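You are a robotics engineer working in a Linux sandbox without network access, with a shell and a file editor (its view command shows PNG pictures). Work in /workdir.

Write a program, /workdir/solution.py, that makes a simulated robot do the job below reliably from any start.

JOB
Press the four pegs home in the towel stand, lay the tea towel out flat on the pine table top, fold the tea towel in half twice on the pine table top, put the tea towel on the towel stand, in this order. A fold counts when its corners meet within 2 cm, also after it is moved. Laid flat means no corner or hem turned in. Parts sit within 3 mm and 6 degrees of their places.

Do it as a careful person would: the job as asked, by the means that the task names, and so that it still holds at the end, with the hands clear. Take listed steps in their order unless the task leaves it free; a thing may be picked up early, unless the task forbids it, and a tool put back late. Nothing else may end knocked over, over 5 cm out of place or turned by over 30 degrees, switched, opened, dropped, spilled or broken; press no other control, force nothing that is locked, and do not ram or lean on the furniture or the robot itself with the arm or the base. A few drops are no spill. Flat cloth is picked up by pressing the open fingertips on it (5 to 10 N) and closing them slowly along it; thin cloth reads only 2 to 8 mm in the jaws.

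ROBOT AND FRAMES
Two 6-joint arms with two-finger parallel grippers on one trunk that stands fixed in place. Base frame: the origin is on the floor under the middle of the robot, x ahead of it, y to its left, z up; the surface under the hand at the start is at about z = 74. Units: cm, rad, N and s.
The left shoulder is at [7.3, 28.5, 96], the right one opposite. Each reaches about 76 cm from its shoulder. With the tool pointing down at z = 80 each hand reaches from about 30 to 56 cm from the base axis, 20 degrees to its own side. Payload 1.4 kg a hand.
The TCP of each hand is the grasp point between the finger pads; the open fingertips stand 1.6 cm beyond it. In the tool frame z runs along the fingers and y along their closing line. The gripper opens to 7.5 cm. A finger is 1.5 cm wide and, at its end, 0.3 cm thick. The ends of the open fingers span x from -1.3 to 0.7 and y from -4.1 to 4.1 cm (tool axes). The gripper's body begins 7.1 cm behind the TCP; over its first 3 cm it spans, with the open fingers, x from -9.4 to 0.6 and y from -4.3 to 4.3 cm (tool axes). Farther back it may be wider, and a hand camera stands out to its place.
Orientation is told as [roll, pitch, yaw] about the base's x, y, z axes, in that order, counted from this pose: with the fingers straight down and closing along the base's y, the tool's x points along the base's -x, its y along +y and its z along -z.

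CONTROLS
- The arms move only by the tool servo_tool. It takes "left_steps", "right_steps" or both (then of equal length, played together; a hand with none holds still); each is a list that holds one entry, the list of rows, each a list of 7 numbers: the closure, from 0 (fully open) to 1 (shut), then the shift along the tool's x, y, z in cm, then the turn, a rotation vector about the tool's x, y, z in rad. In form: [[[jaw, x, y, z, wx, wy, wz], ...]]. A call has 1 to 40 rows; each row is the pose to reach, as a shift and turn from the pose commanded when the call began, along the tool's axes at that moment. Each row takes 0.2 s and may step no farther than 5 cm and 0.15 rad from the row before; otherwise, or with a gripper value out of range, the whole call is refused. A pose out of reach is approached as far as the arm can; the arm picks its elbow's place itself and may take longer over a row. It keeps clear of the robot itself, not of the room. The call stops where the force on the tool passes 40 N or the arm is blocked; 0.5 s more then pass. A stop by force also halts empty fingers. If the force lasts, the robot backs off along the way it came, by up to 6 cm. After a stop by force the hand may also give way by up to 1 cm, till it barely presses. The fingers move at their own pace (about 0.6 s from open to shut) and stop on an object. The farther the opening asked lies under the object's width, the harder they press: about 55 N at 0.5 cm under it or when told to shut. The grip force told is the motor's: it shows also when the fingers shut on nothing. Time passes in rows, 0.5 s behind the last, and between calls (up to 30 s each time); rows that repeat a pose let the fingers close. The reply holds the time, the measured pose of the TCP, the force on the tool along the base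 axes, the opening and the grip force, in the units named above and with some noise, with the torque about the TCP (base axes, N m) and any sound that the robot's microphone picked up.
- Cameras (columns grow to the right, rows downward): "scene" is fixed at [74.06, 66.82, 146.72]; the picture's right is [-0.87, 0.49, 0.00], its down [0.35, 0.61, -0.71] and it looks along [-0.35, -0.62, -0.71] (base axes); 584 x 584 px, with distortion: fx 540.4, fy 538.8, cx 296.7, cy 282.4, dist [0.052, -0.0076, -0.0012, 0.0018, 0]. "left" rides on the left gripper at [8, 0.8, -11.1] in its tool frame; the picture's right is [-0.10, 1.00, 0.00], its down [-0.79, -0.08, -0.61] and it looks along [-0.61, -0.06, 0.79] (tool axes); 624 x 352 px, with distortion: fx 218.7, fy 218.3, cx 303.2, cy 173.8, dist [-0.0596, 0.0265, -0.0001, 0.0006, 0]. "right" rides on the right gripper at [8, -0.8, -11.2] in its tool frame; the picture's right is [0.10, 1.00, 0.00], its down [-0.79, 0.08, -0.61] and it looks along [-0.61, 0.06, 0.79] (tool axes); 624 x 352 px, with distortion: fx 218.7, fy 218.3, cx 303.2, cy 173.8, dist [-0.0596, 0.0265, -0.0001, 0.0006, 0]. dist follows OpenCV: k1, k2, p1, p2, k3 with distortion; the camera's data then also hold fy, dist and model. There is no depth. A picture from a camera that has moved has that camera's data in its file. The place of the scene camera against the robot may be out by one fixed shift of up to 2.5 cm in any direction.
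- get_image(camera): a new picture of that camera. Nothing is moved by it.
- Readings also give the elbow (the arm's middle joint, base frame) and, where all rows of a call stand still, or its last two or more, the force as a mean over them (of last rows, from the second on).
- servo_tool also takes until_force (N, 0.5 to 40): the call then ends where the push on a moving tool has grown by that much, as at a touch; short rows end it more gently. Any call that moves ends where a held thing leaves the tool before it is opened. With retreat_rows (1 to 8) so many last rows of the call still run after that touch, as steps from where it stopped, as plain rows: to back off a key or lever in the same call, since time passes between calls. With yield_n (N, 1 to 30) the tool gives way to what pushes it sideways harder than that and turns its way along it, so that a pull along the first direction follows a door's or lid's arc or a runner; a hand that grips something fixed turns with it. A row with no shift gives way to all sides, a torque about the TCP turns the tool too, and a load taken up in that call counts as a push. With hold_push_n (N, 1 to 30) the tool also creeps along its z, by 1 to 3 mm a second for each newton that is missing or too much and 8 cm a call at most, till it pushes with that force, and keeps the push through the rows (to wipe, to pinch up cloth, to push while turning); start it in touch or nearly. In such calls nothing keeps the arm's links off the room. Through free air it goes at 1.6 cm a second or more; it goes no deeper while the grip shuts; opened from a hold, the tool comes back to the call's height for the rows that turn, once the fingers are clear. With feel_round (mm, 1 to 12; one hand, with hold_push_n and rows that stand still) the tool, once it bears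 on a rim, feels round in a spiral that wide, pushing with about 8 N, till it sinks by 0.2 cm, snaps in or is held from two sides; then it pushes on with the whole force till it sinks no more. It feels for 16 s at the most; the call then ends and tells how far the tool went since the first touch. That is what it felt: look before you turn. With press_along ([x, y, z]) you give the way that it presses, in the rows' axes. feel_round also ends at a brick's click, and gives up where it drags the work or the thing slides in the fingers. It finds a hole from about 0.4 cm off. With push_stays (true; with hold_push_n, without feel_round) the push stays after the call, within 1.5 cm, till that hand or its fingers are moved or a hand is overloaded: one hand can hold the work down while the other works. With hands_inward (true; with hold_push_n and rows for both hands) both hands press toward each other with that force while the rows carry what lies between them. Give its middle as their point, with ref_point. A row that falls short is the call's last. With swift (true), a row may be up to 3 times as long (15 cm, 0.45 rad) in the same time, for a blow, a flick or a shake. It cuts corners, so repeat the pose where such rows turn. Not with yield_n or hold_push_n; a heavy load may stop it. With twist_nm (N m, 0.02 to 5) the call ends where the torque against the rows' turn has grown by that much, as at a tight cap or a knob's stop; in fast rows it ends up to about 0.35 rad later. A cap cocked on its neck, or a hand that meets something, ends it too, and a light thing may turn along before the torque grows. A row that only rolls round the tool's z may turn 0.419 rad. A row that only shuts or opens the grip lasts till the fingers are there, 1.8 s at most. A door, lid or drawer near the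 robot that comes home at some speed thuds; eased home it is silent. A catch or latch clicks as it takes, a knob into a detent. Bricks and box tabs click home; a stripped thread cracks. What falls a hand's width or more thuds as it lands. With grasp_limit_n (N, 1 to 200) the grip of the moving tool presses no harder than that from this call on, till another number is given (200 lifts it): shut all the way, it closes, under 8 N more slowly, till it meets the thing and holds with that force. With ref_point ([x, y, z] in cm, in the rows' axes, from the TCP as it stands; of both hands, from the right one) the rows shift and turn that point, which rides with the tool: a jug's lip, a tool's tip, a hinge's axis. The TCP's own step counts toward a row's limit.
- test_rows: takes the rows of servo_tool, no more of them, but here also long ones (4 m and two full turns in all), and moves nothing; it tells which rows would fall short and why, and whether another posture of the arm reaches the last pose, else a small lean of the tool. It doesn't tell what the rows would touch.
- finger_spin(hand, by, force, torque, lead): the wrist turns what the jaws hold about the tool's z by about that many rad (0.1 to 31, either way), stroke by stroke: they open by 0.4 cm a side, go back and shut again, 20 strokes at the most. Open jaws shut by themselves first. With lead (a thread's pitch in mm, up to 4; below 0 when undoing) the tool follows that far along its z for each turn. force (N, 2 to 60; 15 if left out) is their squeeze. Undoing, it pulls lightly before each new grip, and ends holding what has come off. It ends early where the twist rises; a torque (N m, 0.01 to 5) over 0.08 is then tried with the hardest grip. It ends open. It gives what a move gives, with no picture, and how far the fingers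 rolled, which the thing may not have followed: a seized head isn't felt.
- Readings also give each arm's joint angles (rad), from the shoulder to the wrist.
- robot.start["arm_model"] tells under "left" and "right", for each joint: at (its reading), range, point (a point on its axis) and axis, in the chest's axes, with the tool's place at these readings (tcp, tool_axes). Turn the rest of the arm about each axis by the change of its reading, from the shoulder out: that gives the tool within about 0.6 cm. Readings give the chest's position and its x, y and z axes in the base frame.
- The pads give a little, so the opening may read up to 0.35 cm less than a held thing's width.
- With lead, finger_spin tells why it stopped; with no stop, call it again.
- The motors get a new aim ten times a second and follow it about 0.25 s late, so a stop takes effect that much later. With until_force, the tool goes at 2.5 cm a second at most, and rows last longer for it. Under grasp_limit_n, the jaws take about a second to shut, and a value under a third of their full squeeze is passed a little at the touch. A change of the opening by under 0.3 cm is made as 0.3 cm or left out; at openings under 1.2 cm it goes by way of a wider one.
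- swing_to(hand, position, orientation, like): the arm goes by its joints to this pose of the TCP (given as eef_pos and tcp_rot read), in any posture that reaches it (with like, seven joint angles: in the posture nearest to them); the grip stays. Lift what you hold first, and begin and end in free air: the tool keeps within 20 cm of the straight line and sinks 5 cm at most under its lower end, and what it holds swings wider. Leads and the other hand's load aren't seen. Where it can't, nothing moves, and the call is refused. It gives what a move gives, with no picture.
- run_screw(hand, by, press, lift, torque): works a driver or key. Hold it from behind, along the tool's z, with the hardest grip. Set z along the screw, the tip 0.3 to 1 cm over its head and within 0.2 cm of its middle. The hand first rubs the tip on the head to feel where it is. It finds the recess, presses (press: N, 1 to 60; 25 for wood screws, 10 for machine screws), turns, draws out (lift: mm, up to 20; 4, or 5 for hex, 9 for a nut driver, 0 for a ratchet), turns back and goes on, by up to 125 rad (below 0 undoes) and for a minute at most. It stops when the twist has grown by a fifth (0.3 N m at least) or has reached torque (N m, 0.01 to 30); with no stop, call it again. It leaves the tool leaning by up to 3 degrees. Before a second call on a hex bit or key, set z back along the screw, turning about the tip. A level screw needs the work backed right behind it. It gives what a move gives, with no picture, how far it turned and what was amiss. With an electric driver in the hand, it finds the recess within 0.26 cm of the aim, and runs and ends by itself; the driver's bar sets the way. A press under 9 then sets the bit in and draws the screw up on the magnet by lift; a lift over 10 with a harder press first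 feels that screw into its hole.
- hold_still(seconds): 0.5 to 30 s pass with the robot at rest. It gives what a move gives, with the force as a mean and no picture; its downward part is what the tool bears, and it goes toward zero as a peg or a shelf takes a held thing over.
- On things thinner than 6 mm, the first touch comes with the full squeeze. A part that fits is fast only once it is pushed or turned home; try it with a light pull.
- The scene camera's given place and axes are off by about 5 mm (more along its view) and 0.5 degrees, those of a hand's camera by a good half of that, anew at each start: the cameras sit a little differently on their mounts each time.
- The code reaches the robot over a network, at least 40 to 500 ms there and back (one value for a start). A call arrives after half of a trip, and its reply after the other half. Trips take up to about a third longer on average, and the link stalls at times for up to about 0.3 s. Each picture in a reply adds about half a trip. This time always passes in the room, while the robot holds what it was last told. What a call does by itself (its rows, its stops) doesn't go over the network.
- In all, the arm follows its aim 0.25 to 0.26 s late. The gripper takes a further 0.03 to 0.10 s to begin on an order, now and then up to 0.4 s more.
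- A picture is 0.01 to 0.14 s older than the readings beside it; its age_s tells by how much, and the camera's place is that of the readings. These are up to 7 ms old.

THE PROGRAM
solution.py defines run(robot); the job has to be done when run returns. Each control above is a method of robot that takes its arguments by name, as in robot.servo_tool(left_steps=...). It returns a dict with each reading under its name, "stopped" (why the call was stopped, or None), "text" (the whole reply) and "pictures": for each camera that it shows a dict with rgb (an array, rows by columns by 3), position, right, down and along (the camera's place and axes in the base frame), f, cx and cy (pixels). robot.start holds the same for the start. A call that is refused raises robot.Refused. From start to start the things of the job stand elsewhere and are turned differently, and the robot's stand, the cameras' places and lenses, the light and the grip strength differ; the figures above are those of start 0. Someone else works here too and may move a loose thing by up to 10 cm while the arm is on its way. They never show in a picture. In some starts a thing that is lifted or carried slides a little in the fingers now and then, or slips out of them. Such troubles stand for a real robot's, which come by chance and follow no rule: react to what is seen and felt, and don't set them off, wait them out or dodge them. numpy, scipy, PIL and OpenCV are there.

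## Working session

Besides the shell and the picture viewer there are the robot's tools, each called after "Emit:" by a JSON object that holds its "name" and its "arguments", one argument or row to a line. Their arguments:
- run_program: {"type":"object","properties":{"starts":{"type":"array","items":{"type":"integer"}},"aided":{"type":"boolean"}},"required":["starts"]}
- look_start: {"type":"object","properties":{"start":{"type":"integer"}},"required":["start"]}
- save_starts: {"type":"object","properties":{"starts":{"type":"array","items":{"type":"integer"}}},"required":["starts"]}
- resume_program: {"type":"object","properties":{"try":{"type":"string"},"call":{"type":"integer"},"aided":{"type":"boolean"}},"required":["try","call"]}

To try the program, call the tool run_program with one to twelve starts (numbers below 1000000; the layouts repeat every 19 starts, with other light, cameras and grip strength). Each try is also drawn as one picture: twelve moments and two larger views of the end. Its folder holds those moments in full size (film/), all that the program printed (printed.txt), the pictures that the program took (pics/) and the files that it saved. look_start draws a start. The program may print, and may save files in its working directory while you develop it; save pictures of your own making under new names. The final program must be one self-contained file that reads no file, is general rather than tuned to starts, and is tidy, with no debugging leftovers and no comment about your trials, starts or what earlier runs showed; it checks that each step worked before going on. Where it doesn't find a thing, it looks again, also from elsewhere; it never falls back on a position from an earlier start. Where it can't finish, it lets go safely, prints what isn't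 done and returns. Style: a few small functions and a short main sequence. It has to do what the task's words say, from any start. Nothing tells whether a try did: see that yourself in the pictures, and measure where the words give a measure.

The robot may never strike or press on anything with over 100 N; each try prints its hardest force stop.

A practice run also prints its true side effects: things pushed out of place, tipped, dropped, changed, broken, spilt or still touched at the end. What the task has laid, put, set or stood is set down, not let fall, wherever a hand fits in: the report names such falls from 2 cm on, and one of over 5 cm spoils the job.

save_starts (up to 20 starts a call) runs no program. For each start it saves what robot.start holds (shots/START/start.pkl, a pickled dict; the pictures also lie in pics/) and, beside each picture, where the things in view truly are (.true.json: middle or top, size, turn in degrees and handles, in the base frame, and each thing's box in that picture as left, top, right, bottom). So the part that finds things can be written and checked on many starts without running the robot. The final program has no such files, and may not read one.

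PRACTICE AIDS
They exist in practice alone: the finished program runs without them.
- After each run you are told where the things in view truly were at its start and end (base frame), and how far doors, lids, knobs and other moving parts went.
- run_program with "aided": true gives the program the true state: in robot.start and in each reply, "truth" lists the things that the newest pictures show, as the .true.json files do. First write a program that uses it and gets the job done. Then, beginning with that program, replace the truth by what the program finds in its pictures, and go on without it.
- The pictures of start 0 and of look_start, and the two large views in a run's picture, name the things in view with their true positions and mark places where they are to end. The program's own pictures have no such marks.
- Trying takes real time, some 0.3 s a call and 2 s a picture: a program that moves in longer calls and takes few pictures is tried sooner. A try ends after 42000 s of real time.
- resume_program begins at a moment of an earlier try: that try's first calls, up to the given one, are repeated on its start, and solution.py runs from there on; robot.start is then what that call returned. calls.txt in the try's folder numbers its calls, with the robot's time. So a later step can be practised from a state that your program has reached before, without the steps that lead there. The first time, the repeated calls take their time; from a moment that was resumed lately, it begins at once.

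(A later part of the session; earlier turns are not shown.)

```bash
cd /workdir; cat src/p8_towel*
```

```text
# ---------------------------------------------------------------- taking and leaving cloth

def holds_cloth(arm):
    return 0.02 < arm.width() < 0.9


def check_held(*arms):
    if not all(map(holds_cloth, arms)):
        raise Trouble("the towel slipped out of the fingers")


def sight_corner(arm, guess, inward, facing):
    """Looks from straight above for the corner near guess. Gives its tip."""
    for height, ahead, aside in ((8, 4.5, 0), (10, 2, 2), (10, 2, -3), (12, 7, 0)):
        tip = guess + height * UP + ahead * way(facing) + (1 + aside) * way(inward)
        arm.move(arm.placed(tip, lean(facing, -10) @ hand(facing), margins=[1.0]), jaw=0.5)
        found = find_corner(arm.look(), guess, inward, 4 + abs(aside))
        if found is not None:
            return found
    raise Trouble("a corner of the towel is not to be seen")


def pinch_pose(arm, edge, inward, facing, inset, gap=0.8):
    """One fingertip on the table just outside the cloth's edge, the other on the cloth; and the jaw for that."""
    middle = at(edge, TABLE) + (inset - gap) / 2 * way(inward)
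    for tilt in sorted(range(-20, 42, 2), key=abs):
        turn = lean(inward, 3) @ lean(facing, tilt) @ hand(facing)
        point = middle - FINGER * turn[:, 2] - np.interp(tilt, [-8, 0, 8], [-0.3, 0.17, 0.65]) * turn[:, 0]
        if arm.reaches(point, turn) and arm.reaches(point + 3 * UP, turn):
            return point, turn, 1 - (inset + gap) / OPENING
    raise Trouble("a corner of the towel is out of reach")


def close_slowly(arm, pose):
    play({arm: [pose] * 6}, {arm: np.linspace(arm.jaw, 1, 6)[1:]})


def press_down(arm, point, turn, jaw):
    """Presses the fingertips on what lies at this pose. Gives the point aimed at."""
    arm.move(*((point + h * UP, turn) for h in (6, 2.5, 1.5)), jaw=jaw)
    point = point - 0.6 * at(arm.pose()[0] - point, 0)
    arm.move((point + 0.7 * UP, turn), arm.pressing(point - 0.3 * UP, turn, 8), step=1.5)
    return point


def pinch(arm, point, turn, jaw):
    """Presses the open fingertips down, closes them along the cloth and lifts it a little."""
    point = press_down(arm, point, turn, jaw)
    close_slowly(arm, arm.goal())
    arm.move((point + 2 * UP, turn), step=2, jaw=1.0)
    return holds_cloth(arm) and arm.width() > 0.075


def pinch_corner(arm, guess, inward, facing):
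    for inset in (2.6, 2.8, 3.1, 2.8):
        corner = sight_corner(arm, guess, inward, facing)
        play = GEAR_PLAY * np.sin(np.radians(facing - heading(corner - arm.root))) ** 2 * way(facing)
        if pinch(arm, *pinch_pose(arm, corner - play, inward, facing, inset)):
            return
    raise Trouble("the towel could not be pinched up")


def press_on(arm, place, turn, jaw):
    """Sets the fingertips on the cloth, firmly enough to draw it along."""
    point = tip_at(place, turn)[0]
    arm.move((point + 8 * UP, turn), (point + 1.4 * UP, turn), jaw=jaw, step=2.5)
    settle({arm: place}, (1, 1, 0))
    arm.move(arm.pressing(at(arm.goal()[0], point[2]), turn, 5), step=0.8)
    arm.pressed = point, turn


def draw(vectors, escort=None):
    """Hands that press on the cloth draw all that lies under them along; the escort goes to its pose meanwhile."""
    ends, poses = {}, dict(escort or {})
    for arm, vector in vectors.items():
        point, turn = arm.pressed = arm.pressed[0] + vector, arm.pressed[1]
        ends[arm] = arm.tip() + vector + max(0.7 - 0.2 * norm(vector), 0) * unit(vector)
        poses[arm] = arm.pressing(point + unit(vector), turn, 5)
    together(poses, step=0.8)
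    settle(ends, (1, 1, 0))


def lift_off(arm):
    arm.move((arm.pose()[0] + 6 * UP, arm.pressed[1]), step=2)


def slide(arm, start, vector, facing, jaw):
    press_on(arm, start, arm.placed(start, hand(facing))[1], jaw)
    draw({arm: vector})
    lift_off(arm)


def iron(arm, places, facing, jaw):
    """Presses the cloth flat at these places."""
    for place in places:
        point, turn = arm.placed(place, hand(facing))
        arm.move((press_down(arm, point, turn, jaw) + 5 * UP, turn), step=2)


def iron_corner(arm, corner, inward, facing):
    corner = sight_corner(arm, corner, inward, facing)
    iron(arm, [corner + inset * way(inward) + 0.3 * UP for inset in (4.0, 2.8)], facing, 0.8)


def scoop(arm, lip, overhang, inward, side):
    """Brings the lower finger up under the cloth that juts out at lip and closes, so that no layer is pushed in.

    Gives the place on the cloth up to which the fingertips reach."""
    def lower_finger(out, up, jaw=0.0):
        across = np.cos(np.radians(tilt)) * way(inward) + np.sin(np.radians(tilt)) * UP
        return lip - out * way(inward) + up * UP + (1 - jaw) * OPENING / 2 * across

    for tilt in range(37, 10, -3):
        turn = lean(inward, tilt) @ hand(inward + side)
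        below = np.clip(OPENING * np.sin(np.radians(tilt)) - 1.2, 2, 3.2)
        start = max(overhang + 1.2 - below * np.tan(np.radians(tilt)), 1.0)
        path = [tip_at(lower_finger(*place), turn) for place in ((4.5, 3), (4.5, 0), (start + 1.6, -below))]
        if arm.can_take(*((point - 0.9 * way(inward) - 0.4 * UP, turn) for point, _ in path)):
            break
    arm.move(*path, jaw=0.0, step=1.5)
    for share in (0, 0.35, 0.7, 1):
        arm.jaw = 0.45 * share
        settle({arm: lower_finger(start + share ** 2 * (0.3 - start), (below + 0.3) * share - below, arm.jaw)}, steps=5)
    reached, (point, turn) = arm.tip() - lower_finger(0, 0, arm.jaw) + lip, arm.goal()
    play({arm: [(point + 0.3 * k * UP, turn) for k in range(1, 7)]}, {arm: np.linspace(arm.jaw, 1, 6)[1:]})
    arm.grip(1.0)
    return at(reached, TABLE)


def jut_out(arm, edge, corner, diagonal, facing, wanted, single):
    """Slides a corner until it juts out over an edge of the table. Gives its tip, its heading and the overhang."""
    point, normal = edge
    inset, height, jaw = (3.8, 0.1, 1.0) if single else (8, 0.5, 0.5)
    for attempt in range(5):
        corner = sight_corner(arm, corner, diagonal, facing)
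        diagonal = corner_heading(arm.view, corner, diagonal) if single else diagonal
        seen = find_edge(arm.view, corner + (point - corner) @ way(normal) * way(normal), normal, 1.5, least=0.08)
        overhang = ((point if seen is None else seen) - corner) @ way(normal)
        if -0.25 - 0.1 * attempt < overhang - wanted < 0.27 + 0.03 * attempt or attempt == 4:
            return corner, diagonal, overhang
        miss = (overhang - wanted) * way(normal)
        start = at(corner, TABLE + height) + inset * way(diagonal)
        slide(arm, start + max((point - start) @ way(normal) + 0.7, 0) * way(normal), miss, facing, jaw)
        corner = corner + miss


def back_out(arm, inward):
    """Opens the empty fingers and takes them back from the table's edge and up."""
    arm.shift(-1.2 * UP, jaw=0.45)
    point, turn = arm.goal()
    arm.move(*((point - 3.5 * way(inward) + height * UP, turn) for height in (1, 8)), step=1.5)


def lay_back(arm, tip):
    """Lays the held layers down with the fingertips over tip."""
    tip = at(tip, TABLE + 1.8)
    arm.move(tip_at(tip + UP, arm.goal()[1]), step=1.5)
    settle({arm: tip}, steps=5)
    let_go(arm)


def grip_at_edge(arm, edge, corner, diagonal, inward, side, layers):
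    """Takes so many layers by the faces of a corner, at an edge of the table given by a point and its inward heading.

    Gives the way from the corner to the fingertips and the corner's heading."""
    normal, facing = edge[1], inward + side
    for wanted in np.array([2.1, 2.1, 2.3]) + 0.15 * (layers > 1):
        corner, diagonal, overhang = jut_out(arm, edge, corner, diagonal, facing, wanted, layers == 1)
        middle = way(np.clip(diagonal, inward - 4, inward + 25))
        clear = 0.5 * abs(np.tan(np.radians(inward - normal)))
        lip = at(corner, TABLE) + overhang / (middle @ way(normal)) * middle - clear * way(inward)
        log('edge grip', arm.side, overhang, diagonal, inward)
        depth = at(scoop(arm, lip, (lip - corner) @ way(inward), inward, side) - corner, 0)
        left_behind = None if layers == 1 else find_left_behind(arm.look(), *arm.pose(), corner, diagonal)
        if not holds_cloth(arm):
            log('RETRY scoop', arm.width())
            back_out(arm, inward)
        elif left_behind is not None:
            log('RETRY left behind', left_behind - corner)
            corner = left_behind
            lay_back(arm, corner + depth + 0.7 * way(inward))
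            iron_corner(arm, corner, diagonal, facing)
        else:
            return depth, diagonal
    raise Trouble("the towel's layers could not all be gripped")


def eased(arm):
    """The commanded pose less the pull on the cloth, by which the hand would spring away on opening."""
    point, turn = arm.goal()
    lag = at(point - arm.pose()[0], 0)
    log('lag', arm.side, lag)
    return point - max(norm(lag) - 0.8, 0) * unit(lag), turn


def let_go(*arms):
    """Opens a little, and each hand in turn backs off along the corner it held, which lays that down."""
    together({arm: eased(arm) for arm in arms})
    together({arm: arm.goal() for arm in arms}, jaw=0.72)
    for arm in arms:
        point, turn = arm.pose()[0], arm.goal()[1]
        out, upright = unit(at(-turn[:, 1] * np.sign(turn[2, 1]), 0)), hand(heading(-turn[:, 0]))
        tip = point + FINGER * turn[:, 2] + 3 * out
        arm.move(arm.placed(tip + 0.6 * UP, between((tip, turn), (tip, upright), 0.5)[1]),
                 arm.placed(tip + 8 * UP, upright), step=1.5)
        arm.make_way()


def lay_onto(cell, tips, course, path, corner=None):
    """Brings the held corners back against course and down, with the fingertips to their places, and lets go.

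    If the corner under the right hand is given, both hands go by a last look at it."""
    def places(ahead, height):
        return {arm: at(tip + shift, TABLE + height) + ahead * way(course) for arm, (tip, _) in tips.items()}

    def poses(ahead, height):
        return {arm: arm.placed(tip, tips[arm][1], margins=[2.3, 1.0]) for arm, tip in places(ahead, height).items()}

    shift = np.zeros(3)
    together(*(poses(*place) for place in path), step=1.5)
    seen = None if corner is None else find_corner(cell.right.look(), corner, course + 45, 3.5)
    shift = shift if seen is None else seen - corner
    log('close look', seen is not None, shift @ way(course), shift @ way(course + 90))
    together(poses(0.5, 1.7), step=1.5)
    settle(places(0, 1.8), steps=5)
    check_held(*tips)
    let_go(cell.right, cell.left)


# ---------------------------------------------------------------- the towel

SPREAD_AT = np.array([46.0, -18.5, TABLE])  # the middle of the near hem when the towel is laid out
SPREAD_COURSE, FOLD_COURSE, SECOND_COURSE = 12, 70, -14  # the headings along which it is laid out and folded
HEM_HALF = TOWEL_WIDTH / 2 - 1.35  # from the middle of a hem to the fingertips that hold its corner


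def locate_towel(cell, z=TABLE):
    """The towel's corners, anticlockwise from the near left one, and the area it covers."""
    views = [cell.scene()]
    for arm, place, tilt in ((cell.right, [46, -24, 103], 40), (cell.right, [36, -30, 98], 10),
                             (cell.left, [38, 22, 101], 20), (None, None, None)):
        found = find_towel(views, z)
        if found is not None:
            return found
        if arm is not None:
            arm.move(arm.placed(np.array(place), lean(0, tilt) @ hand(0)))
            views.append(matched(arm.look(), views[0], z))
            cell.park(arm)
    raise Trouble("the towel is not to be seen")


def check_folded(cell, z, share, longest):
    """Makes sure that the towel at height z covers no more than this share of its area. Gives its middle."""
    corners, area = locate_towel(cell, z)
    log('folded', area / 1360, norm(corners - np.roll(corners, -1, 0)))
    if area > share * TOWEL_WIDTH * TOWEL_LENGTH or norm(corners - np.roll(corners, -1, 0)).max() > longest:
        raise Trouble("the towel's layers do not lie on each other")
    return corners.mean(0)


def lies_flat(corners, area, slack):
    """Whether the towel shows its whole area and no side is short by more than slack; the free far hem by less."""
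    short = [TOWEL_WIDTH, TOWEL_LENGTH] * 2 - norm(corners - np.roll(corners, -1, 0))
    return all(short < slack * np.array([1, 1, 0.6, 1])) and area > 0.92 * TOWEL_WIDTH * TOWEL_LENGTH


def shake_out(cell):
    """Swings the towel back and forth by its near corners, throws it out and draws it back down on the table."""
    left, right, course = cell.left, cell.right, SPREAD_COURSE

    def held(ahead, height, forward=None):
        if forward is None:
            forward = min(np.interp(ahead, [-10, 28], [58, 88]), np.interp(height, [20, 33, 41], [55, 80, 90]))
        middle, side = SPREAD_AT + ahead * way(course) + height * UP, 12 + 23 * min(height / 20, 1)
        turns = (lean(course, forward) @ lean(course - 90, tilt) @ hand(course - 90) for tilt in (side, 0))
        return {arm: arm.placed(middle + sign * (HEM_HALF - 0.5) * way(course + 90), turn, course, [1.0])
                for arm, sign, turn in zip((left, right), (1, -1), turns)}

    def low(ahead, height, tilt):
        middle = SPREAD_AT + ahead * way(course) + height * UP
        return {arm: arm.placed(middle + sign * HEM_HALF * way(course + 90),
                                lean(course - sign * 45, tilt) @ hand(course - 90 - sign * 45))
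                for arm, sign in ((left, 1), (right, -1))}

    together(held(3, 20, 20), held(0, 44), held(16.3, 44.7), step=3.5, rest=8)
    check_held(left, right)
    swing = [held(*place) for place in ((4.3, 44.7), (-7.7, 44.7), (4.6, 40), (17, 38.8), (29.3, 41.3), (28.9, 35.6),
                                        (26.6, 27.1), (20.6, 18.4), (18.6, 15.4))]
    play({arm: [station[arm] for station in swing] for arm in (left, right)}, swift=True)
    together(held(14, 15.4, 45), low(7, 12, 29), low(2.5, 6, 19), low(0, 1.5, 15), step=3)
    together({arm: arm.goal() for arm in (left, right)}, jaw=0.6)
    together({arm: (arm.goal()[0] + 8 * UP, arm.goal()[1]) for arm in (left, right)}, step=2)


def take_near_corners(cell):
    """The right hand takes its corner at the table's right edge, then the left hand takes its own at the near edge."""
    left, right, corners = cell.left, cell.right, locate_towel(cell)[0]
    course = heading(corners[2:].sum(0) - corners[:2].sum(0))
    first, second = sight_corner(right, corners[0], course - 45, 45), sight_corner(right, corners[1], course + 45, -30)
    goal = at([48, cell.side_edge[0][1] + 0.5], TABLE)
    beside, inset = goal + [-3, 28.5, 0], 3.7 * way(course - 61) + 0.1 * UP
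    farthest = max(first, beside, key=lambda place: norm(place - left.root))
    press_on(left, first + inset, left.placed(farthest + inset, hand(-55), margins=[3.0])[1], 1.0)
    press_on(right, second + 3.2 * way(course + 45) + 0.1 * UP, right.placed(goal + 3 * way(0), hand(-30))[1], 1.0)
    draw({left: beside - first, right: goal - second})
    lift_off(right)
    grips = {right: grip_at_edge(right, cell.side_edge, goal, course + 45, 60, -90, 1)}
    right.shift(3 * UP, step=2)
    for goal, other in ((cell.spot + [12, 9.5, 0], [22, -18.5, 8]), (cell.spot + [1, 6, 0], [20, -13, 9])):
        draw({left: goal - beside}, {right: right.placed(cell.spot + other, right.goal()[1])})
        beside = goal
    lift_off(left)
    grips[left] = grip_at_edge(left, (cell.spot, 0), goal, -35, 0, -90, 1)
    left.shift(3 * UP + 3 * way(0), step=2)
    return grips


def lay_flat(cell):
    """Shakes the towel out by two corners until it lies flat."""
    for slack in (2.0, 2.4, 2.8, 3.4):
        try:
            take_near_corners(cell)
            shake_out(cell)
            cell.park(cell.left, cell.right)
            if lies_flat(*locate_towel(cell), slack):
                return
        except Trouble as trouble:
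            log('RETRY flat', trouble)
            print(f"Laying the towel out again: {trouble}.")
            stand_back(cell)
    raise Trouble("the towel does not come to lie flat")


def survey(cell, find, facing, places):
    """What find makes of the right hand's picture, at the first of these places that shows it."""
    for place in places:
        cell.right.move(cell.right.placed(np.array(place), lean(facing, -12) @ hand(facing)))
        found = find(cell.right.look())
        if found is not None:
            return found
    raise Trouble("the table's edges and the tray are not to be seen")


def find_room(cell):
    """Finds the table's right edge, and the spot on its near edge with room between the tray and the stand."""
    above_tray = [41, -30, 97], [45, -25, 97], [38, -34, 97], [43, -27, 103]
    tray = survey(cell, find_tray, 90, above_tray)
    edge = survey(cell, lambda view: find_edge(view, [31, -31], 0, 8), 90, above_tray)[0]
    cell.side_edge = survey(cell, lambda view: find_edge(view, [48, -45], 90, 8), -30,
                            ([51, -45, 86], [49, -42, 92], [53, -47, 90])), 90
    cell.park(cell.right)
    across = way(FOLD_COURSE)
    least = (tray @ across).max() + 4
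    most = (square(cell.locate_stand(), BOARD_HALF, TABLE) @ across).min() - TOWEL_LENGTH / 2 - 3.5
    chosen = min(max(least, np.array([edge, -7.5, 0]) @ across), most)
    cell.spot = np.array([edge, (chosen - edge * across[0]) / across[1], TABLE])
    log('room', cell.spot, cell.side_edge[0])


def hem_held(cell, middle, course, ahead, height, forward, askew=0):
    """The poses in which the hands hold the near hem across course, so far ahead of middle and so high."""
    middle, half = middle + ahead * way(course) + height * UP, (HEM_HALF - 1.4) * way(course + 90)
    outward = np.interp(course, [SPREAD_COURSE, FOLD_COURSE], [SPREAD_COURSE, -40])
    return {cell.left: cell.left.placed(middle + half, lean(outward, 0.8 * forward) @ hand(course - 90 - askew)),
            cell.right: cell.right.placed(middle - half - np.interp(height, [15, 36], [0, 1.5]) * UP,
                                          lean(course, forward) @ hand(course - 90))}


def lift_towel(cell):
    """Hangs the towel from its near corners. Gives how each hand holds its corner."""
    grips = take_near_corners(cell)
    together(hem_held(cell, SPREAD_AT, FOLD_COURSE - 35, -4, 20, 20),
             hem_held(cell, SPREAD_AT, FOLD_COURSE - 30, -2, 42, 45), step=2.5)
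    return grips


def trail_lower_half(cell):
    """Trails the hanging towel's lower half on the table from the chosen spot on. Gives its two corners."""
    aim, course = cell.spot, FOLD_COURSE
    for _ in range(6):
        held = partial(hem_held, cell, aim + TOWEL_WIDTH / 2 * way(course - 90), course)
        together(held(3, 41, 40), held(-5, 43, 40), step=2.5, rest=3)
        together(held(-5, 41.4, 40), held(5, 37.7, 40), held(12.5, 31.5, 40), held(19, 24.6, 40), held(23.5, 18.2, 35),
                 held(13.7, 11.5, -3, 14), step=2)
        check_held(cell.left, cell.right)
        near = find_corner(cell.left.look(), cell.spot + way(0), FOLD_COURSE - 45, 7)
        if near is None:
            continue
        far, miss = find_corner(cell.right.look(), near + TOWEL_WIDTH * way(FOLD_COURSE - 90), 115, 7), cell.spot - near
        if far is not None:
            veer = FOLD_COURSE - 90 - heading(far - near)
            if -1.7 < miss[0] < 1.3 and abs(miss[1]) < 1.8 and abs(veer) < 4 and norm(far - near) > TOWEL_WIDTH - 1.5:
                return near, far
            course += 0.7 * veer
        aim = aim + 0.8 * miss
    raise Trouble("the towel's lower half does not come to lie straight")


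def begin_first_fold(cell):
    """Lifts the flat towel and trails half of it down again; lays it flat anew if it gets away."""
    for tries_left in (2, 1, 0):
        try:
            return lift_towel(cell), *trail_lower_half(cell)
        except Trouble as trouble:
            log('RETRY fold', trouble)
            if not tries_left:
                raise
            print(f"Beginning the fold again: {trouble}.")
            stand_back(cell)
            lay_flat(cell)


def fold_once(cell):
    """Lays the towel's near corners on its far ones and presses the crease."""
    left, right = cell.left, cell.right
    grips, near, far = begin_first_fold(cell)
    course, tips = heading(far - near) + 90, {}
    held = partial(hem_held, cell, (near + far) / 2 + 0.5 * way(course + 90), course - 2.4)
    together(held(23.5, 18.2, 35), held(14.3, 11.5, -3, 14), step=2)
    log('rolled', (left.tip() - near) @ way(course), (right.tip() - far) @ way(course))
    for arm, corner, diagonal in ((right, far + 0.9 * way(course - 90) - 0.8 * way(course), course + 45),
                                  (left, near + 0.1 * way(course + 90) + 2.6 * way(course), course - 45)):
        depth, was = grips[arm]
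        tips[arm] = (corner + rot(np.radians(diagonal - was) * UP) @ depth + 0.3 * way(diagonal),
                     lean(diagonal, 31) @ hand(diagonal - 92))
    lay_onto(cell, tips, course, ((7, 7), (3.4, 3.8), (1.4, 2)))
    crease = near + (TOWEL_LENGTH / 2 - 1.7) * way(course) + 0.2 * UP
    iron(left, [crease + d * way(course - 90) for d in (15, 9, 3.2)], course - 180, 0.6)
    left.make_way()
    check_folded(cell, TABLE + 0.3, 0.58, TOWEL_WIDTH + 4)
    cell.open_corner = near, course - 45


def ends_held(cell, span, aim, ahead, height, skew=0):
    """The poses in which the hands hold an end of the once folded towel, the right one so far ahead of aim."""
    left, right, course = cell.left, cell.right, SECOND_COURSE
    tip = aim + ahead * way(course) + height * UP
    return {right: right.placed(tip, lean(course + 90, 25) @ hand(course + 100), margins=[1.5]),
            left: left.placed(tip + span * way(course + 90) - skew * way(course),
                              lean(course - 90, 30) @ hand(course + 75))}


def trail_over_edge(cell, span):
    """Hangs the once folded towel over the table's edge and draws its lower half up on the table.

    Gives that half's open corner and the heading of its length."""
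    spot, course, across = cell.spot, SECOND_COURSE, way(SECOND_COURSE + 90)
    aim, pull = spot + across, 29.5
    for _ in range(5):
        held = partial(ends_held, cell, span, aim)
        together(held(3, 12), held(1, 24), held(-7.5, 34), step=2.5, rest=3)
        together(held(-7.5, 25), held(0.5, 24), held(9.5, 20, 0.5), held(17.5, 13, 0.8), held(pull - 4, 7, 0.8),
                 held(pull, 5, 0.8), held(pull - 5, 10), held(pull - 11, 13.5), held(pull - 17, 12.5), step=2)
        check_held(cell.left, cell.right)
        corner = find_corner(cell.right.look(), spot, course + 45, 11)
        end = find_corner(cell.left.look(), spot + 0.8 * UP + (TOWEL_LENGTH / 2 - 1) * across, course - 45, 11)
        if corner is not None:
            miss = spot + [1, 0.5, 0] - corner
            if end is not None and miss[0] < 1.7 and abs(miss[1]) < 3:
                return corner, heading(end - corner) - 90
            aim, pull = aim + 0.8 * miss[1] * across, pull + max(miss[0], 0)
    raise Trouble("the towel's lower half does not come to lie on the table")


def fold_again(cell):
    """Takes one end of the once folded towel by its open corner and its crease, and lays it on the other end."""
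    left, right, (corner, diagonal) = cell.left, cell.right, cell.open_corner
    depth, _ = grip_at_edge(right, (cell.spot, 0), corner, diagonal, 0, 90, 2)
    turn = right.goal()[1]
    crease = at(right.tip() - depth, TABLE + 0.6) + (TOWEL_LENGTH / 2 - 0.6) * way(diagonal + 45)
    right.move(tip_at(at(right.tip(), TABLE + 2.2), lean(90, 14) @ turn))
    pinch_corner(left, crease, diagonal - 80, diagonal + 10)
    span = (left.tip() - right.tip()) @ way(diagonal + 45)
    corner, course = trail_over_edge(cell, span + 0.9)
    tip = corner + depth + 0.9 * way(0) - 0.5 * way(course + 90)
    lay_onto(cell, {left: (tip + span * way(course + 90), lean(course - 35, 25) @ hand(course + 55)),
                    right: (tip, turn)}, course, ((4.3, 10.5), (2, 7.3), (0.9, 4)), corner)
    iron_corner(left, corner, course + 45, course - 45)
    left.make_way()
    check_folded(cell, TABLE + 0.6, 0.32, TOWEL_LENGTH / 2 + 5)
    cell.open_corner = corner, course + 45


def trail(arm, middle, course, places, **options):
    """Takes the held corners through places: how far ahead of middle, how high over the board, how much leaning."""
    arm.move(*(arm.placed(at(middle, BOARD + height) + ahead * way(course), lean(course, forward) @ hand(course - 90))
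               for ahead, height, forward in places), **options)


def put_on_stand(cell):
    """The left hand takes all four corners, hangs the towel over the stand and lays it down towards itself."""
    arm, (corner, diagonal), stand = cell.left, cell.open_corner, cell.locate_stand()
    inward = min(diagonal, 15)
    grip_at_edge(arm, (cell.spot, 0), corner, diagonal, inward, -90, 4)
    trail(arm, arm.tip(), inward, ((2, 3, 35), (6, 10, 20), (12, 30, 20)), step=2.5)
    seen = find_stand(cell.scene())
    log('stand again', stand, seen)
    stand = stand if seen is None or norm((seen - stand)[:2]) > 12 else seen
    course = np.clip(stand[2], *heading(at(stand, 0) - 8 * way(0) - arm.root) + np.array([-8, 45]))
    middle = at(stand, BOARD) - 1.3 * way(course + 90)
    trail(arm, middle, course, ((14, 33, 30), (15, 27, 30)), step=2.5, rest=4)
    check_held(arm)
    trail(arm, middle, course, ((14, 24, 30), (9, 21, 25), (3, 15, 20), (-3, 8, 25), (-6.5, 3.5, 35), (-8, 1.2, 40)),
          step=2)
    let_go(arm)
    iron_corner(arm, middle - 11 * way(course), course, course - 90)
    arm.make_way()
    if norm((check_folded(cell, BOARD + 0.6, 0.34, TOWEL_LENGTH / 2 + 5) - stand)[:2]) > 6.5:
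        raise Trouble("the towel does not lie in the middle of the stand")
```

```bash
cd /workdir; cat src/p1_base.py src/p2_view.py src/p4_cloth.py src/p9_main.py
```

```text
"""Presses the pegs into the towel stand, lays the tea towel out flat, folds it twice and puts it on the stand.

Lengths are in cm, in the base frame. Headings, leans and tilts are in degrees, rotation vectors in rad.
"""
import contextlib
import copy
import itertools
import re
from functools import partial, reduce

import cv2
import numpy as np
from scipy.optimize import least_squares
from scipy.spatial.transform import Rotation

TABLE, TRAY_FLOOR, BOARD = 74.0, 74.4, 75.7  # heights; BOARD is the top of the stand's square board
BOARD_HALF, HOLE_HALF, HOLE_RADIUS = 14.0, 12.25, 0.92
PEG_LENGTH, PEG_RADIUS = 6.0, 0.9
TOWEL_LENGTH, TOWEL_WIDTH = 40.0, 34.0
TRAY = np.array([[4.5, 11, 0], [-4.5, 11, 0], [-4.5, -11, 0], [4.5, -11, 0]])
FINGER, OPENING = 1.6, 7.5  # from the TCP to the fingertips, and between the open fingers
UP = np.array([0.0, 0.0, 1.0])
DOWN = np.diag([-1.0, 1.0, -1.0])  # the tool's axes with the fingers straight down
RANDOM = np.random.default_rng(0)


class Trouble(Exception):
    """A step could not be done."""


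# ---------------------------------------------------------------- geometry

def rot(vector):
    return Rotation.from_rotvec(np.array(vector, float)).as_matrix()


def rotvec(matrix):
    return Rotation.from_matrix(matrix).as_rotvec()


def norm(vector):
    return np.linalg.norm(vector, axis=-1)


def unit(vector):
    return vector / (norm(vector)[..., None] + 1e-9)


def at(point, z):
    return np.array([point[0], point[1], z], float)


def way(degrees):
    """The level direction with this heading."""
    angle = np.radians(degrees)
    return np.stack([np.cos(angle), np.sin(angle), 0 * angle], -1)


def heading(vector):
    return np.degrees(np.arctan2(vector[1], vector[0]))


def motion(pivot, vector):
    """The turn by a rotation vector about pivot, as a 4 x 4 matrix."""
    matrix = np.eye(4)
    matrix[:3, :3] = rot(vector)
    matrix[:3, 3] = pivot - matrix[:3, :3] @ pivot
    return matrix


def moved(matrix, point, axes):
    """The pose after the motion that a 4 x 4 matrix gives."""
    return matrix[:3, :3] @ point + matrix[:3, 3], matrix[:3, :3] @ axes


def lean(towards, degrees):
    """The turn that swings downward fingers towards a heading."""
    return rot(way(towards - 90.0) * np.radians(degrees))


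def hand(facing):
    """Fingers straight down, the hand's camera looking towards this heading."""
    return rot(UP * np.radians(facing)) @ DOWN


def tip_at(tip, turn):
    """The pose with the fingertips at tip."""
    return tip - FINGER * turn[:, 2], turn


def between(first, last, share):
    return first[0] + share * (last[0] - first[0]), first[1] @ rot(share * rotvec(first[1].T @ last[1]))


# ---------------------------------------------------------------- pictures

class View:
    """A picture with the place of its camera."""

    def __init__(self, picture):
        self.rgb = picture["rgb"].astype(np.float32)
        self.eye = np.array(picture["position"], float)
        self.axes = np.array([picture[k] for k in ("right", "down", "along")], float)
        self.focal, self.middle = np.array([picture["f"], picture["fy"]]), np.array([picture["cx"], picture["cy"]])
        self.dist = picture["dist"]
        self.hidden = np.zeros(self.rgb.shape[:2], np.uint8)

    def corrected(self, error, shift=0.0):
        view, (eye, axes) = copy.copy(self), moved(error, self.eye, self.axes.T)
        view.eye, view.axes = eye + shift, axes.T
        return view

    def project(self, points):
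        local = (np.asarray(points) - self.eye) @ self.axes.T
        depth = np.maximum(local[..., 2], 1e-3)
        x, y = np.clip(local[..., 0] / depth, -3, 3), np.clip(local[..., 1] / depth, -3, 3)
        k1, k2, p1, p2, k3 = self.dist
        r2 = np.minimum(x * x + y * y, 3.5)
        gain = 1 + r2 * (k1 + r2 * (k2 + r2 * k3))
        u = x * gain + 2 * p1 * x * y + p2 * (r2 + 2 * x * x)
        v = y * gain + 2 * p2 * x * y + p1 * (r2 + 2 * y * y)
        return np.stack([u, v], -1) * self.focal + self.middle

    def slide(self, points, z):
        """The points moved along their lines of sight to the height z."""
        rays = np.asarray(points) - self.eye
        return self.eye + rays * (z - self.eye[2]) / rays[..., 2:]

    def hide(self, points, margin=7):
        """Marks the convex hull of the points as not to be looked at."""
        hull = cv2.convexHull(np.round(self.project(points)).astype(np.int32))
        cv2.fillConvexPoly(self.hidden, hull, 1)
        cv2.polylines(self.hidden, [hull], True, 1, margin)

    def tones(self, blur):
        """The blurred colours over the brightness around them; not a number where hidden."""
        around = cv2.blur(cv2.blur(self.rgb.mean(2), (31, 31)), (31, 31)) + 20
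        tones = cv2.GaussianBlur(self.rgb, (0, 0), blur) / around[..., None]
        tones[self.hidden > 0] = np.nan
        return tones


def sample(image, pixels):
    pixels = pixels.astype(np.float32)
    return cv2.remap(image, pixels[..., 0], pixels[..., 1], cv2.INTER_LINEAR, borderValue=(np.nan,) * 4)


def edge_merit(view, outlines, merit, blur):
    """How well each point of each convex outline lies on an edge; merit judges the tones inside and outside."""
    pixels, tones = view.project(outlines), view.tones(blur)
    outward = unit(np.gradient(pixels, axis=1)[..., ::-1] * [1, -1])
    sense = np.sign(((pixels - pixels.mean(1, keepdims=True)) * outward).sum((1, 2)))
    outward *= 1.4 * blur * sense[:, None, None]
    return np.nan_to_num(merit(sample(tones, pixels - outward), sample(tones, pixels + outward)))


def search(score, guess, spread, blur, count):
    """Searches guess +- spread for the values with the best score, in ever less blur. Gives them and their score."""
    guess, spread = np.array(guess, float), np.array(spread, float)
    tries = guess + spread * RANDOM.uniform(-1, 1, (count, len(guess)))
    for width in np.geomspace(blur, 0.8, 9):
        scores = score(tries, width)
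        best = tries[np.argsort(-scores)[:24]]
        pick = RANDOM.integers(0, len(best), (3, 600))
        tries = best[pick[0] // 2] + 0.6 * (best[pick[1]] - best[pick[2]])
        tries += 0.008 * width * spread * RANDOM.normal(size=tries.shape)
        tries = np.clip(np.r_[best, tries], guess - spread, guess + spread)
    return best[0], scores.max()


def fit(view, outline, merit, guess, spread, blur=2.0, count=3000):
    """The values within guess +- spread whose outline lies best on edges, and their merit."""
    return search(lambda v, width: edge_merit(view, outline(v), merit, width).mean(1), guess, spread, blur, count)


def black_inside(inside, outside):
    return np.tanh(np.maximum(0.8 - inside.sum(-1) / (outside.sum(-1) + 1e-3), 0) / 0.3)


def browner_inside(inside, outside):
    return np.tanh((outside - inside) @ [-0.1, 0.6, 0.5] / 0.2)


def not_red(tones):
    red, green, _ = np.moveaxis(tones / (tones.sum(-1, keepdims=True) + 0.1), -1, 0)
    return np.clip((0.2 - red + green) / 0.05, 0, 1)


def table_inside(inside, outside):
    return np.tanh((inside - outside).sum(-1) / 0.8) * not_red(inside)


def any_edge(inside, outside):
    return np.tanh(norm(outside - inside) / 0.4)


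# ---------------------------------------------------------------- finding the towel and room to fold it

def level_grid(middle, half, pitch):
    steps = np.arange(-half, half, pitch)
    return middle + np.stack([*np.meshgrid(steps, steps), np.zeros((len(steps), len(steps)))], -1)


def redness(view, points):
    """How much redder than the rest of the view it is at these points; not a number where they aren't seen."""
    red, green, blue = np.moveaxis(cv2.GaussianBlur(view.rgb, (0, 0), 0.6) + 12, -1, 0)
    image = np.where(view.hidden, np.nan, np.log(red * blue / green ** 2))
    washed_out = (red > 257) & (green < 200)
    return sample((image - np.nanpercentile(image, 30)) * (1 + 0.8 * np.float32(washed_out)), view.project(points))


def towel_rim(views, middle, half, pitch):
    """The outline of the largest red patch within half of middle and at its height, and which points of it are sure.

    Later views fill in what the first one doesn't show."""
    grid = level_grid(middle, half, pitch)
    red = reduce(lambda old, new: np.where(np.isnan(old), new, old), [redness(view, grid) for view in views])
    stripes = cv2.getStructuringElement(cv2.MORPH_ELLIPSE, (int(3.8 / pitch) | 1,) * 2)
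    limit = max(0.5 * np.median(np.append(red[red > 0.3], 0.3)), 0.24)
    mask = cv2.morphologyEx(cv2.medianBlur(np.uint8(red > limit), 3), cv2.MORPH_CLOSE, stripes)
    patches = cv2.findContours(mask, cv2.RETR_EXTERNAL, cv2.CHAIN_APPROX_NONE)[0]
    columns, rows = max(patches, key=cv2.contourArea, default=np.zeros((0, 1, 2), int))[:, 0].T
    unseen = cv2.dilate(np.uint8(np.isnan(red)), np.ones((7, 7)), borderValue=1)
    return grid[rows, columns], unseen[rows, columns] == 0


def matched(view, first, z):
    """The view pitched a little, so that the towel shows in it where it does in the first one."""
    grid = np.array([[(x, y, z) for x in range(30, 110)] for y in range(-45, 45)], float)
    red = np.minimum(redness(first, grid), 0.5)
    views = [view.corrected(motion(view.eye, angle * view.axes[0])) for angle in np.linspace(-0.06, 0.06, 17)]
    misfits = [np.nan_to_num(abs(np.minimum(redness(view, grid), 0.5) - red), nan=0.05).mean() for view in views]
    return views[np.argmin(misfits)]


def find_towel(views, z):
    """The towel's corners, anticlockwise from the near left one, and the area it covers; or None."""
    rim, sure = towel_rim(views, np.array([62, 0, z]), 58, 0.2)
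    if len(rim) < 200 or not sure.all():
        return None
    corners = rim[(rim @ way(135 + 90 * np.arange(4)).T).argmax(0)]
    for k in 3 * [0, 1, 2, 3]:
        corners[k] = rim[(rim @ np.cross(corners[k - 3] - corners[k - 1], UP)).argmax()]
    nearest = np.argmin((corners + np.roll(corners, -1, 0))[:, 0])
    return np.roll(corners, -nearest, 0), cv2.contourArea(np.float32(rim[:, :2]))


def find_corner(view, guess, inward, spread=4.0):
    """The tip of a corner within spread of guess and at its height, with the cloth lying towards inward; or None."""
    rim, sure = towel_rim([view], guess, spread + 8, 0.08)
    depths = np.where(norm(rim - guess) < spread + 0.5, rim @ way(inward), np.inf)
    if not np.isfinite(depths).any():
        return None
    close = norm(rim - rim[depths.argmin()]) < 1
    tip = rim[close & (depths < depths.min() + 0.2)].mean(0)
    return tip if sure[close].all() and norm(tip - guess) < spread else None


def corner_heading(view, tip, guess):
    """The heading from a corner's tip into the cloth, midway between its hems."""
    spokes = towel_rim([view], tip, 10, 0.08)[0] - tip
    angles = (heading(spokes[abs(norm(spokes) - 3.2) < 0.6].T) - guess + 180) % 360 - 180
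    return guess + (np.percentile(angles, [20, 80]).mean() if len(angles) else 0)


def find_left_behind(view, point, turn, corner, diagonal):
    """The tip of a layer that still lies near corner, beside the lower finger of the hand at this pose; or None."""
    grid = level_grid(corner + way(diagonal), 3.5, 0.1)
    beside = (point - grid) @ turn[:, 1] * np.sign(turn[2, 1]) > 1.4
    red = grid[beside & (norm(grid - grid.mean((0, 1))) < 3.2) & (redness(view, grid) > 0.24)]
    return red[(red @ way(diagonal)).argmin()] + 0.6 * way(diagonal + 45) if len(red) > 100 else None


def find_tray(view):
    """The corners of the empty tray, or None."""
    rim = np.concatenate([np.linspace(a, b, 14)[1:-1] for a, b in zip(TRAY, np.roll(TRAY, -1, 0))])
    found, merit = fit(view, lambda v: on_board(v, rim), black_inside, [40, -27, TABLE + 1, 0, 0, 0],
                       [10, 15, 0, 25, 0, 0], blur=5, count=9000)
    return on_board(found[None], TRAY)[0] if merit > 0.2 else None


def find_edge(view, guess, inward, spread, least=0.2):
    """The point across from guess on the table's edge, with the table lying towards inward; or None."""
    def outline(v):
        return at(guess, TABLE) + line + (v[:, :1] + v[:, 1:] * (line @ way(inward + 90)))[..., None] * way(inward)

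    line = np.r_[np.linspace(-12, 12, 49)[:, None] * way(inward + 90), [60 * way(inward)]]
    found, merit = fit(view, outline, table_inside, [0, 0], [spread, 0.04], count=600)
    return at(guess, TABLE) + (found[0] + 0.1) * way(inward) if merit > least else None


# ---------------------------------------------------------------- the job

def put_towel_down(cell):
    """Trails what the hands hold of the towel down on the table."""
    arms = [arm for arm in (cell.left, cell.right) if holds_cloth(arm)]
    if arms and norm(arms[0].tip() - arms[-1].tip()) > 24:
        shake_out(cell)
    elif arms:
        middle = np.mean([arm.tip() for arm in arms], axis=0)
        path = ([at(RELAY + 12 * way(0), middle[2]), RELAY + [4, 0, 3]] if middle[2] > TABLE + 8
                else [at(middle, TABLE + 2.5) + 4 * unit(at(RELAY - middle, 0))])
        move({arm: [arm.placed(arm.tip() - middle + place, arm.goal()[1]) for place in path] for arm in arms}, step=2)


def raise_hand(arm):
    """Opens the hand unless it holds a peg, and takes it up, from under the table's edge by way of a step back."""
    if not holds_peg(arm):
        arm.grip(min(arm.jaw, 0.5))
    tip, turn = arm.tip(), arm.pose()[1]
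    tip = tip - 4 * (tip[2] < TABLE - 0.5) * unit(at(turn[:, 2], 0))
    arm.move(tip_at(tip, turn), arm.placed(at(tip, max(tip[2], TABLE + 13)), turn), step=2)


def stand_back(cell):
    """Puts down what the hands hold and takes them out of the way, as far as that can be done."""
    steps = [partial(put_towel_down, cell)]
    for step in (raise_hand, stand_peg, Arm.make_way, cell.park):
        steps += [partial(step, cell.right), partial(step, cell.left)]
    for step in steps:
        with contextlib.suppress(Trouble, cell.robot.Refused):
            step()


def run(robot):
    cell = Cell(robot)
    to_do = [("press the four pegs home", [calibrate, press_pegs]),
             ("lay the towel out flat", [find_room, lay_flat]),
             ("fold it in half", [fold_once]),
             ("fold it in half again", [fold_again]),
             ("put it on the stand", [put_on_stand])]
    try:
        while to_do:
            for step in to_do[0][1]:
                step(cell)
            to_do.pop(0)
    except (Trouble, robot.Refused) as trouble:
        log('GAVE UP', trouble)
        stand_back(cell)
        print(f"Stopped because {trouble}. Not done: {'; '.join(name for name, _ in to_do)}.")
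```

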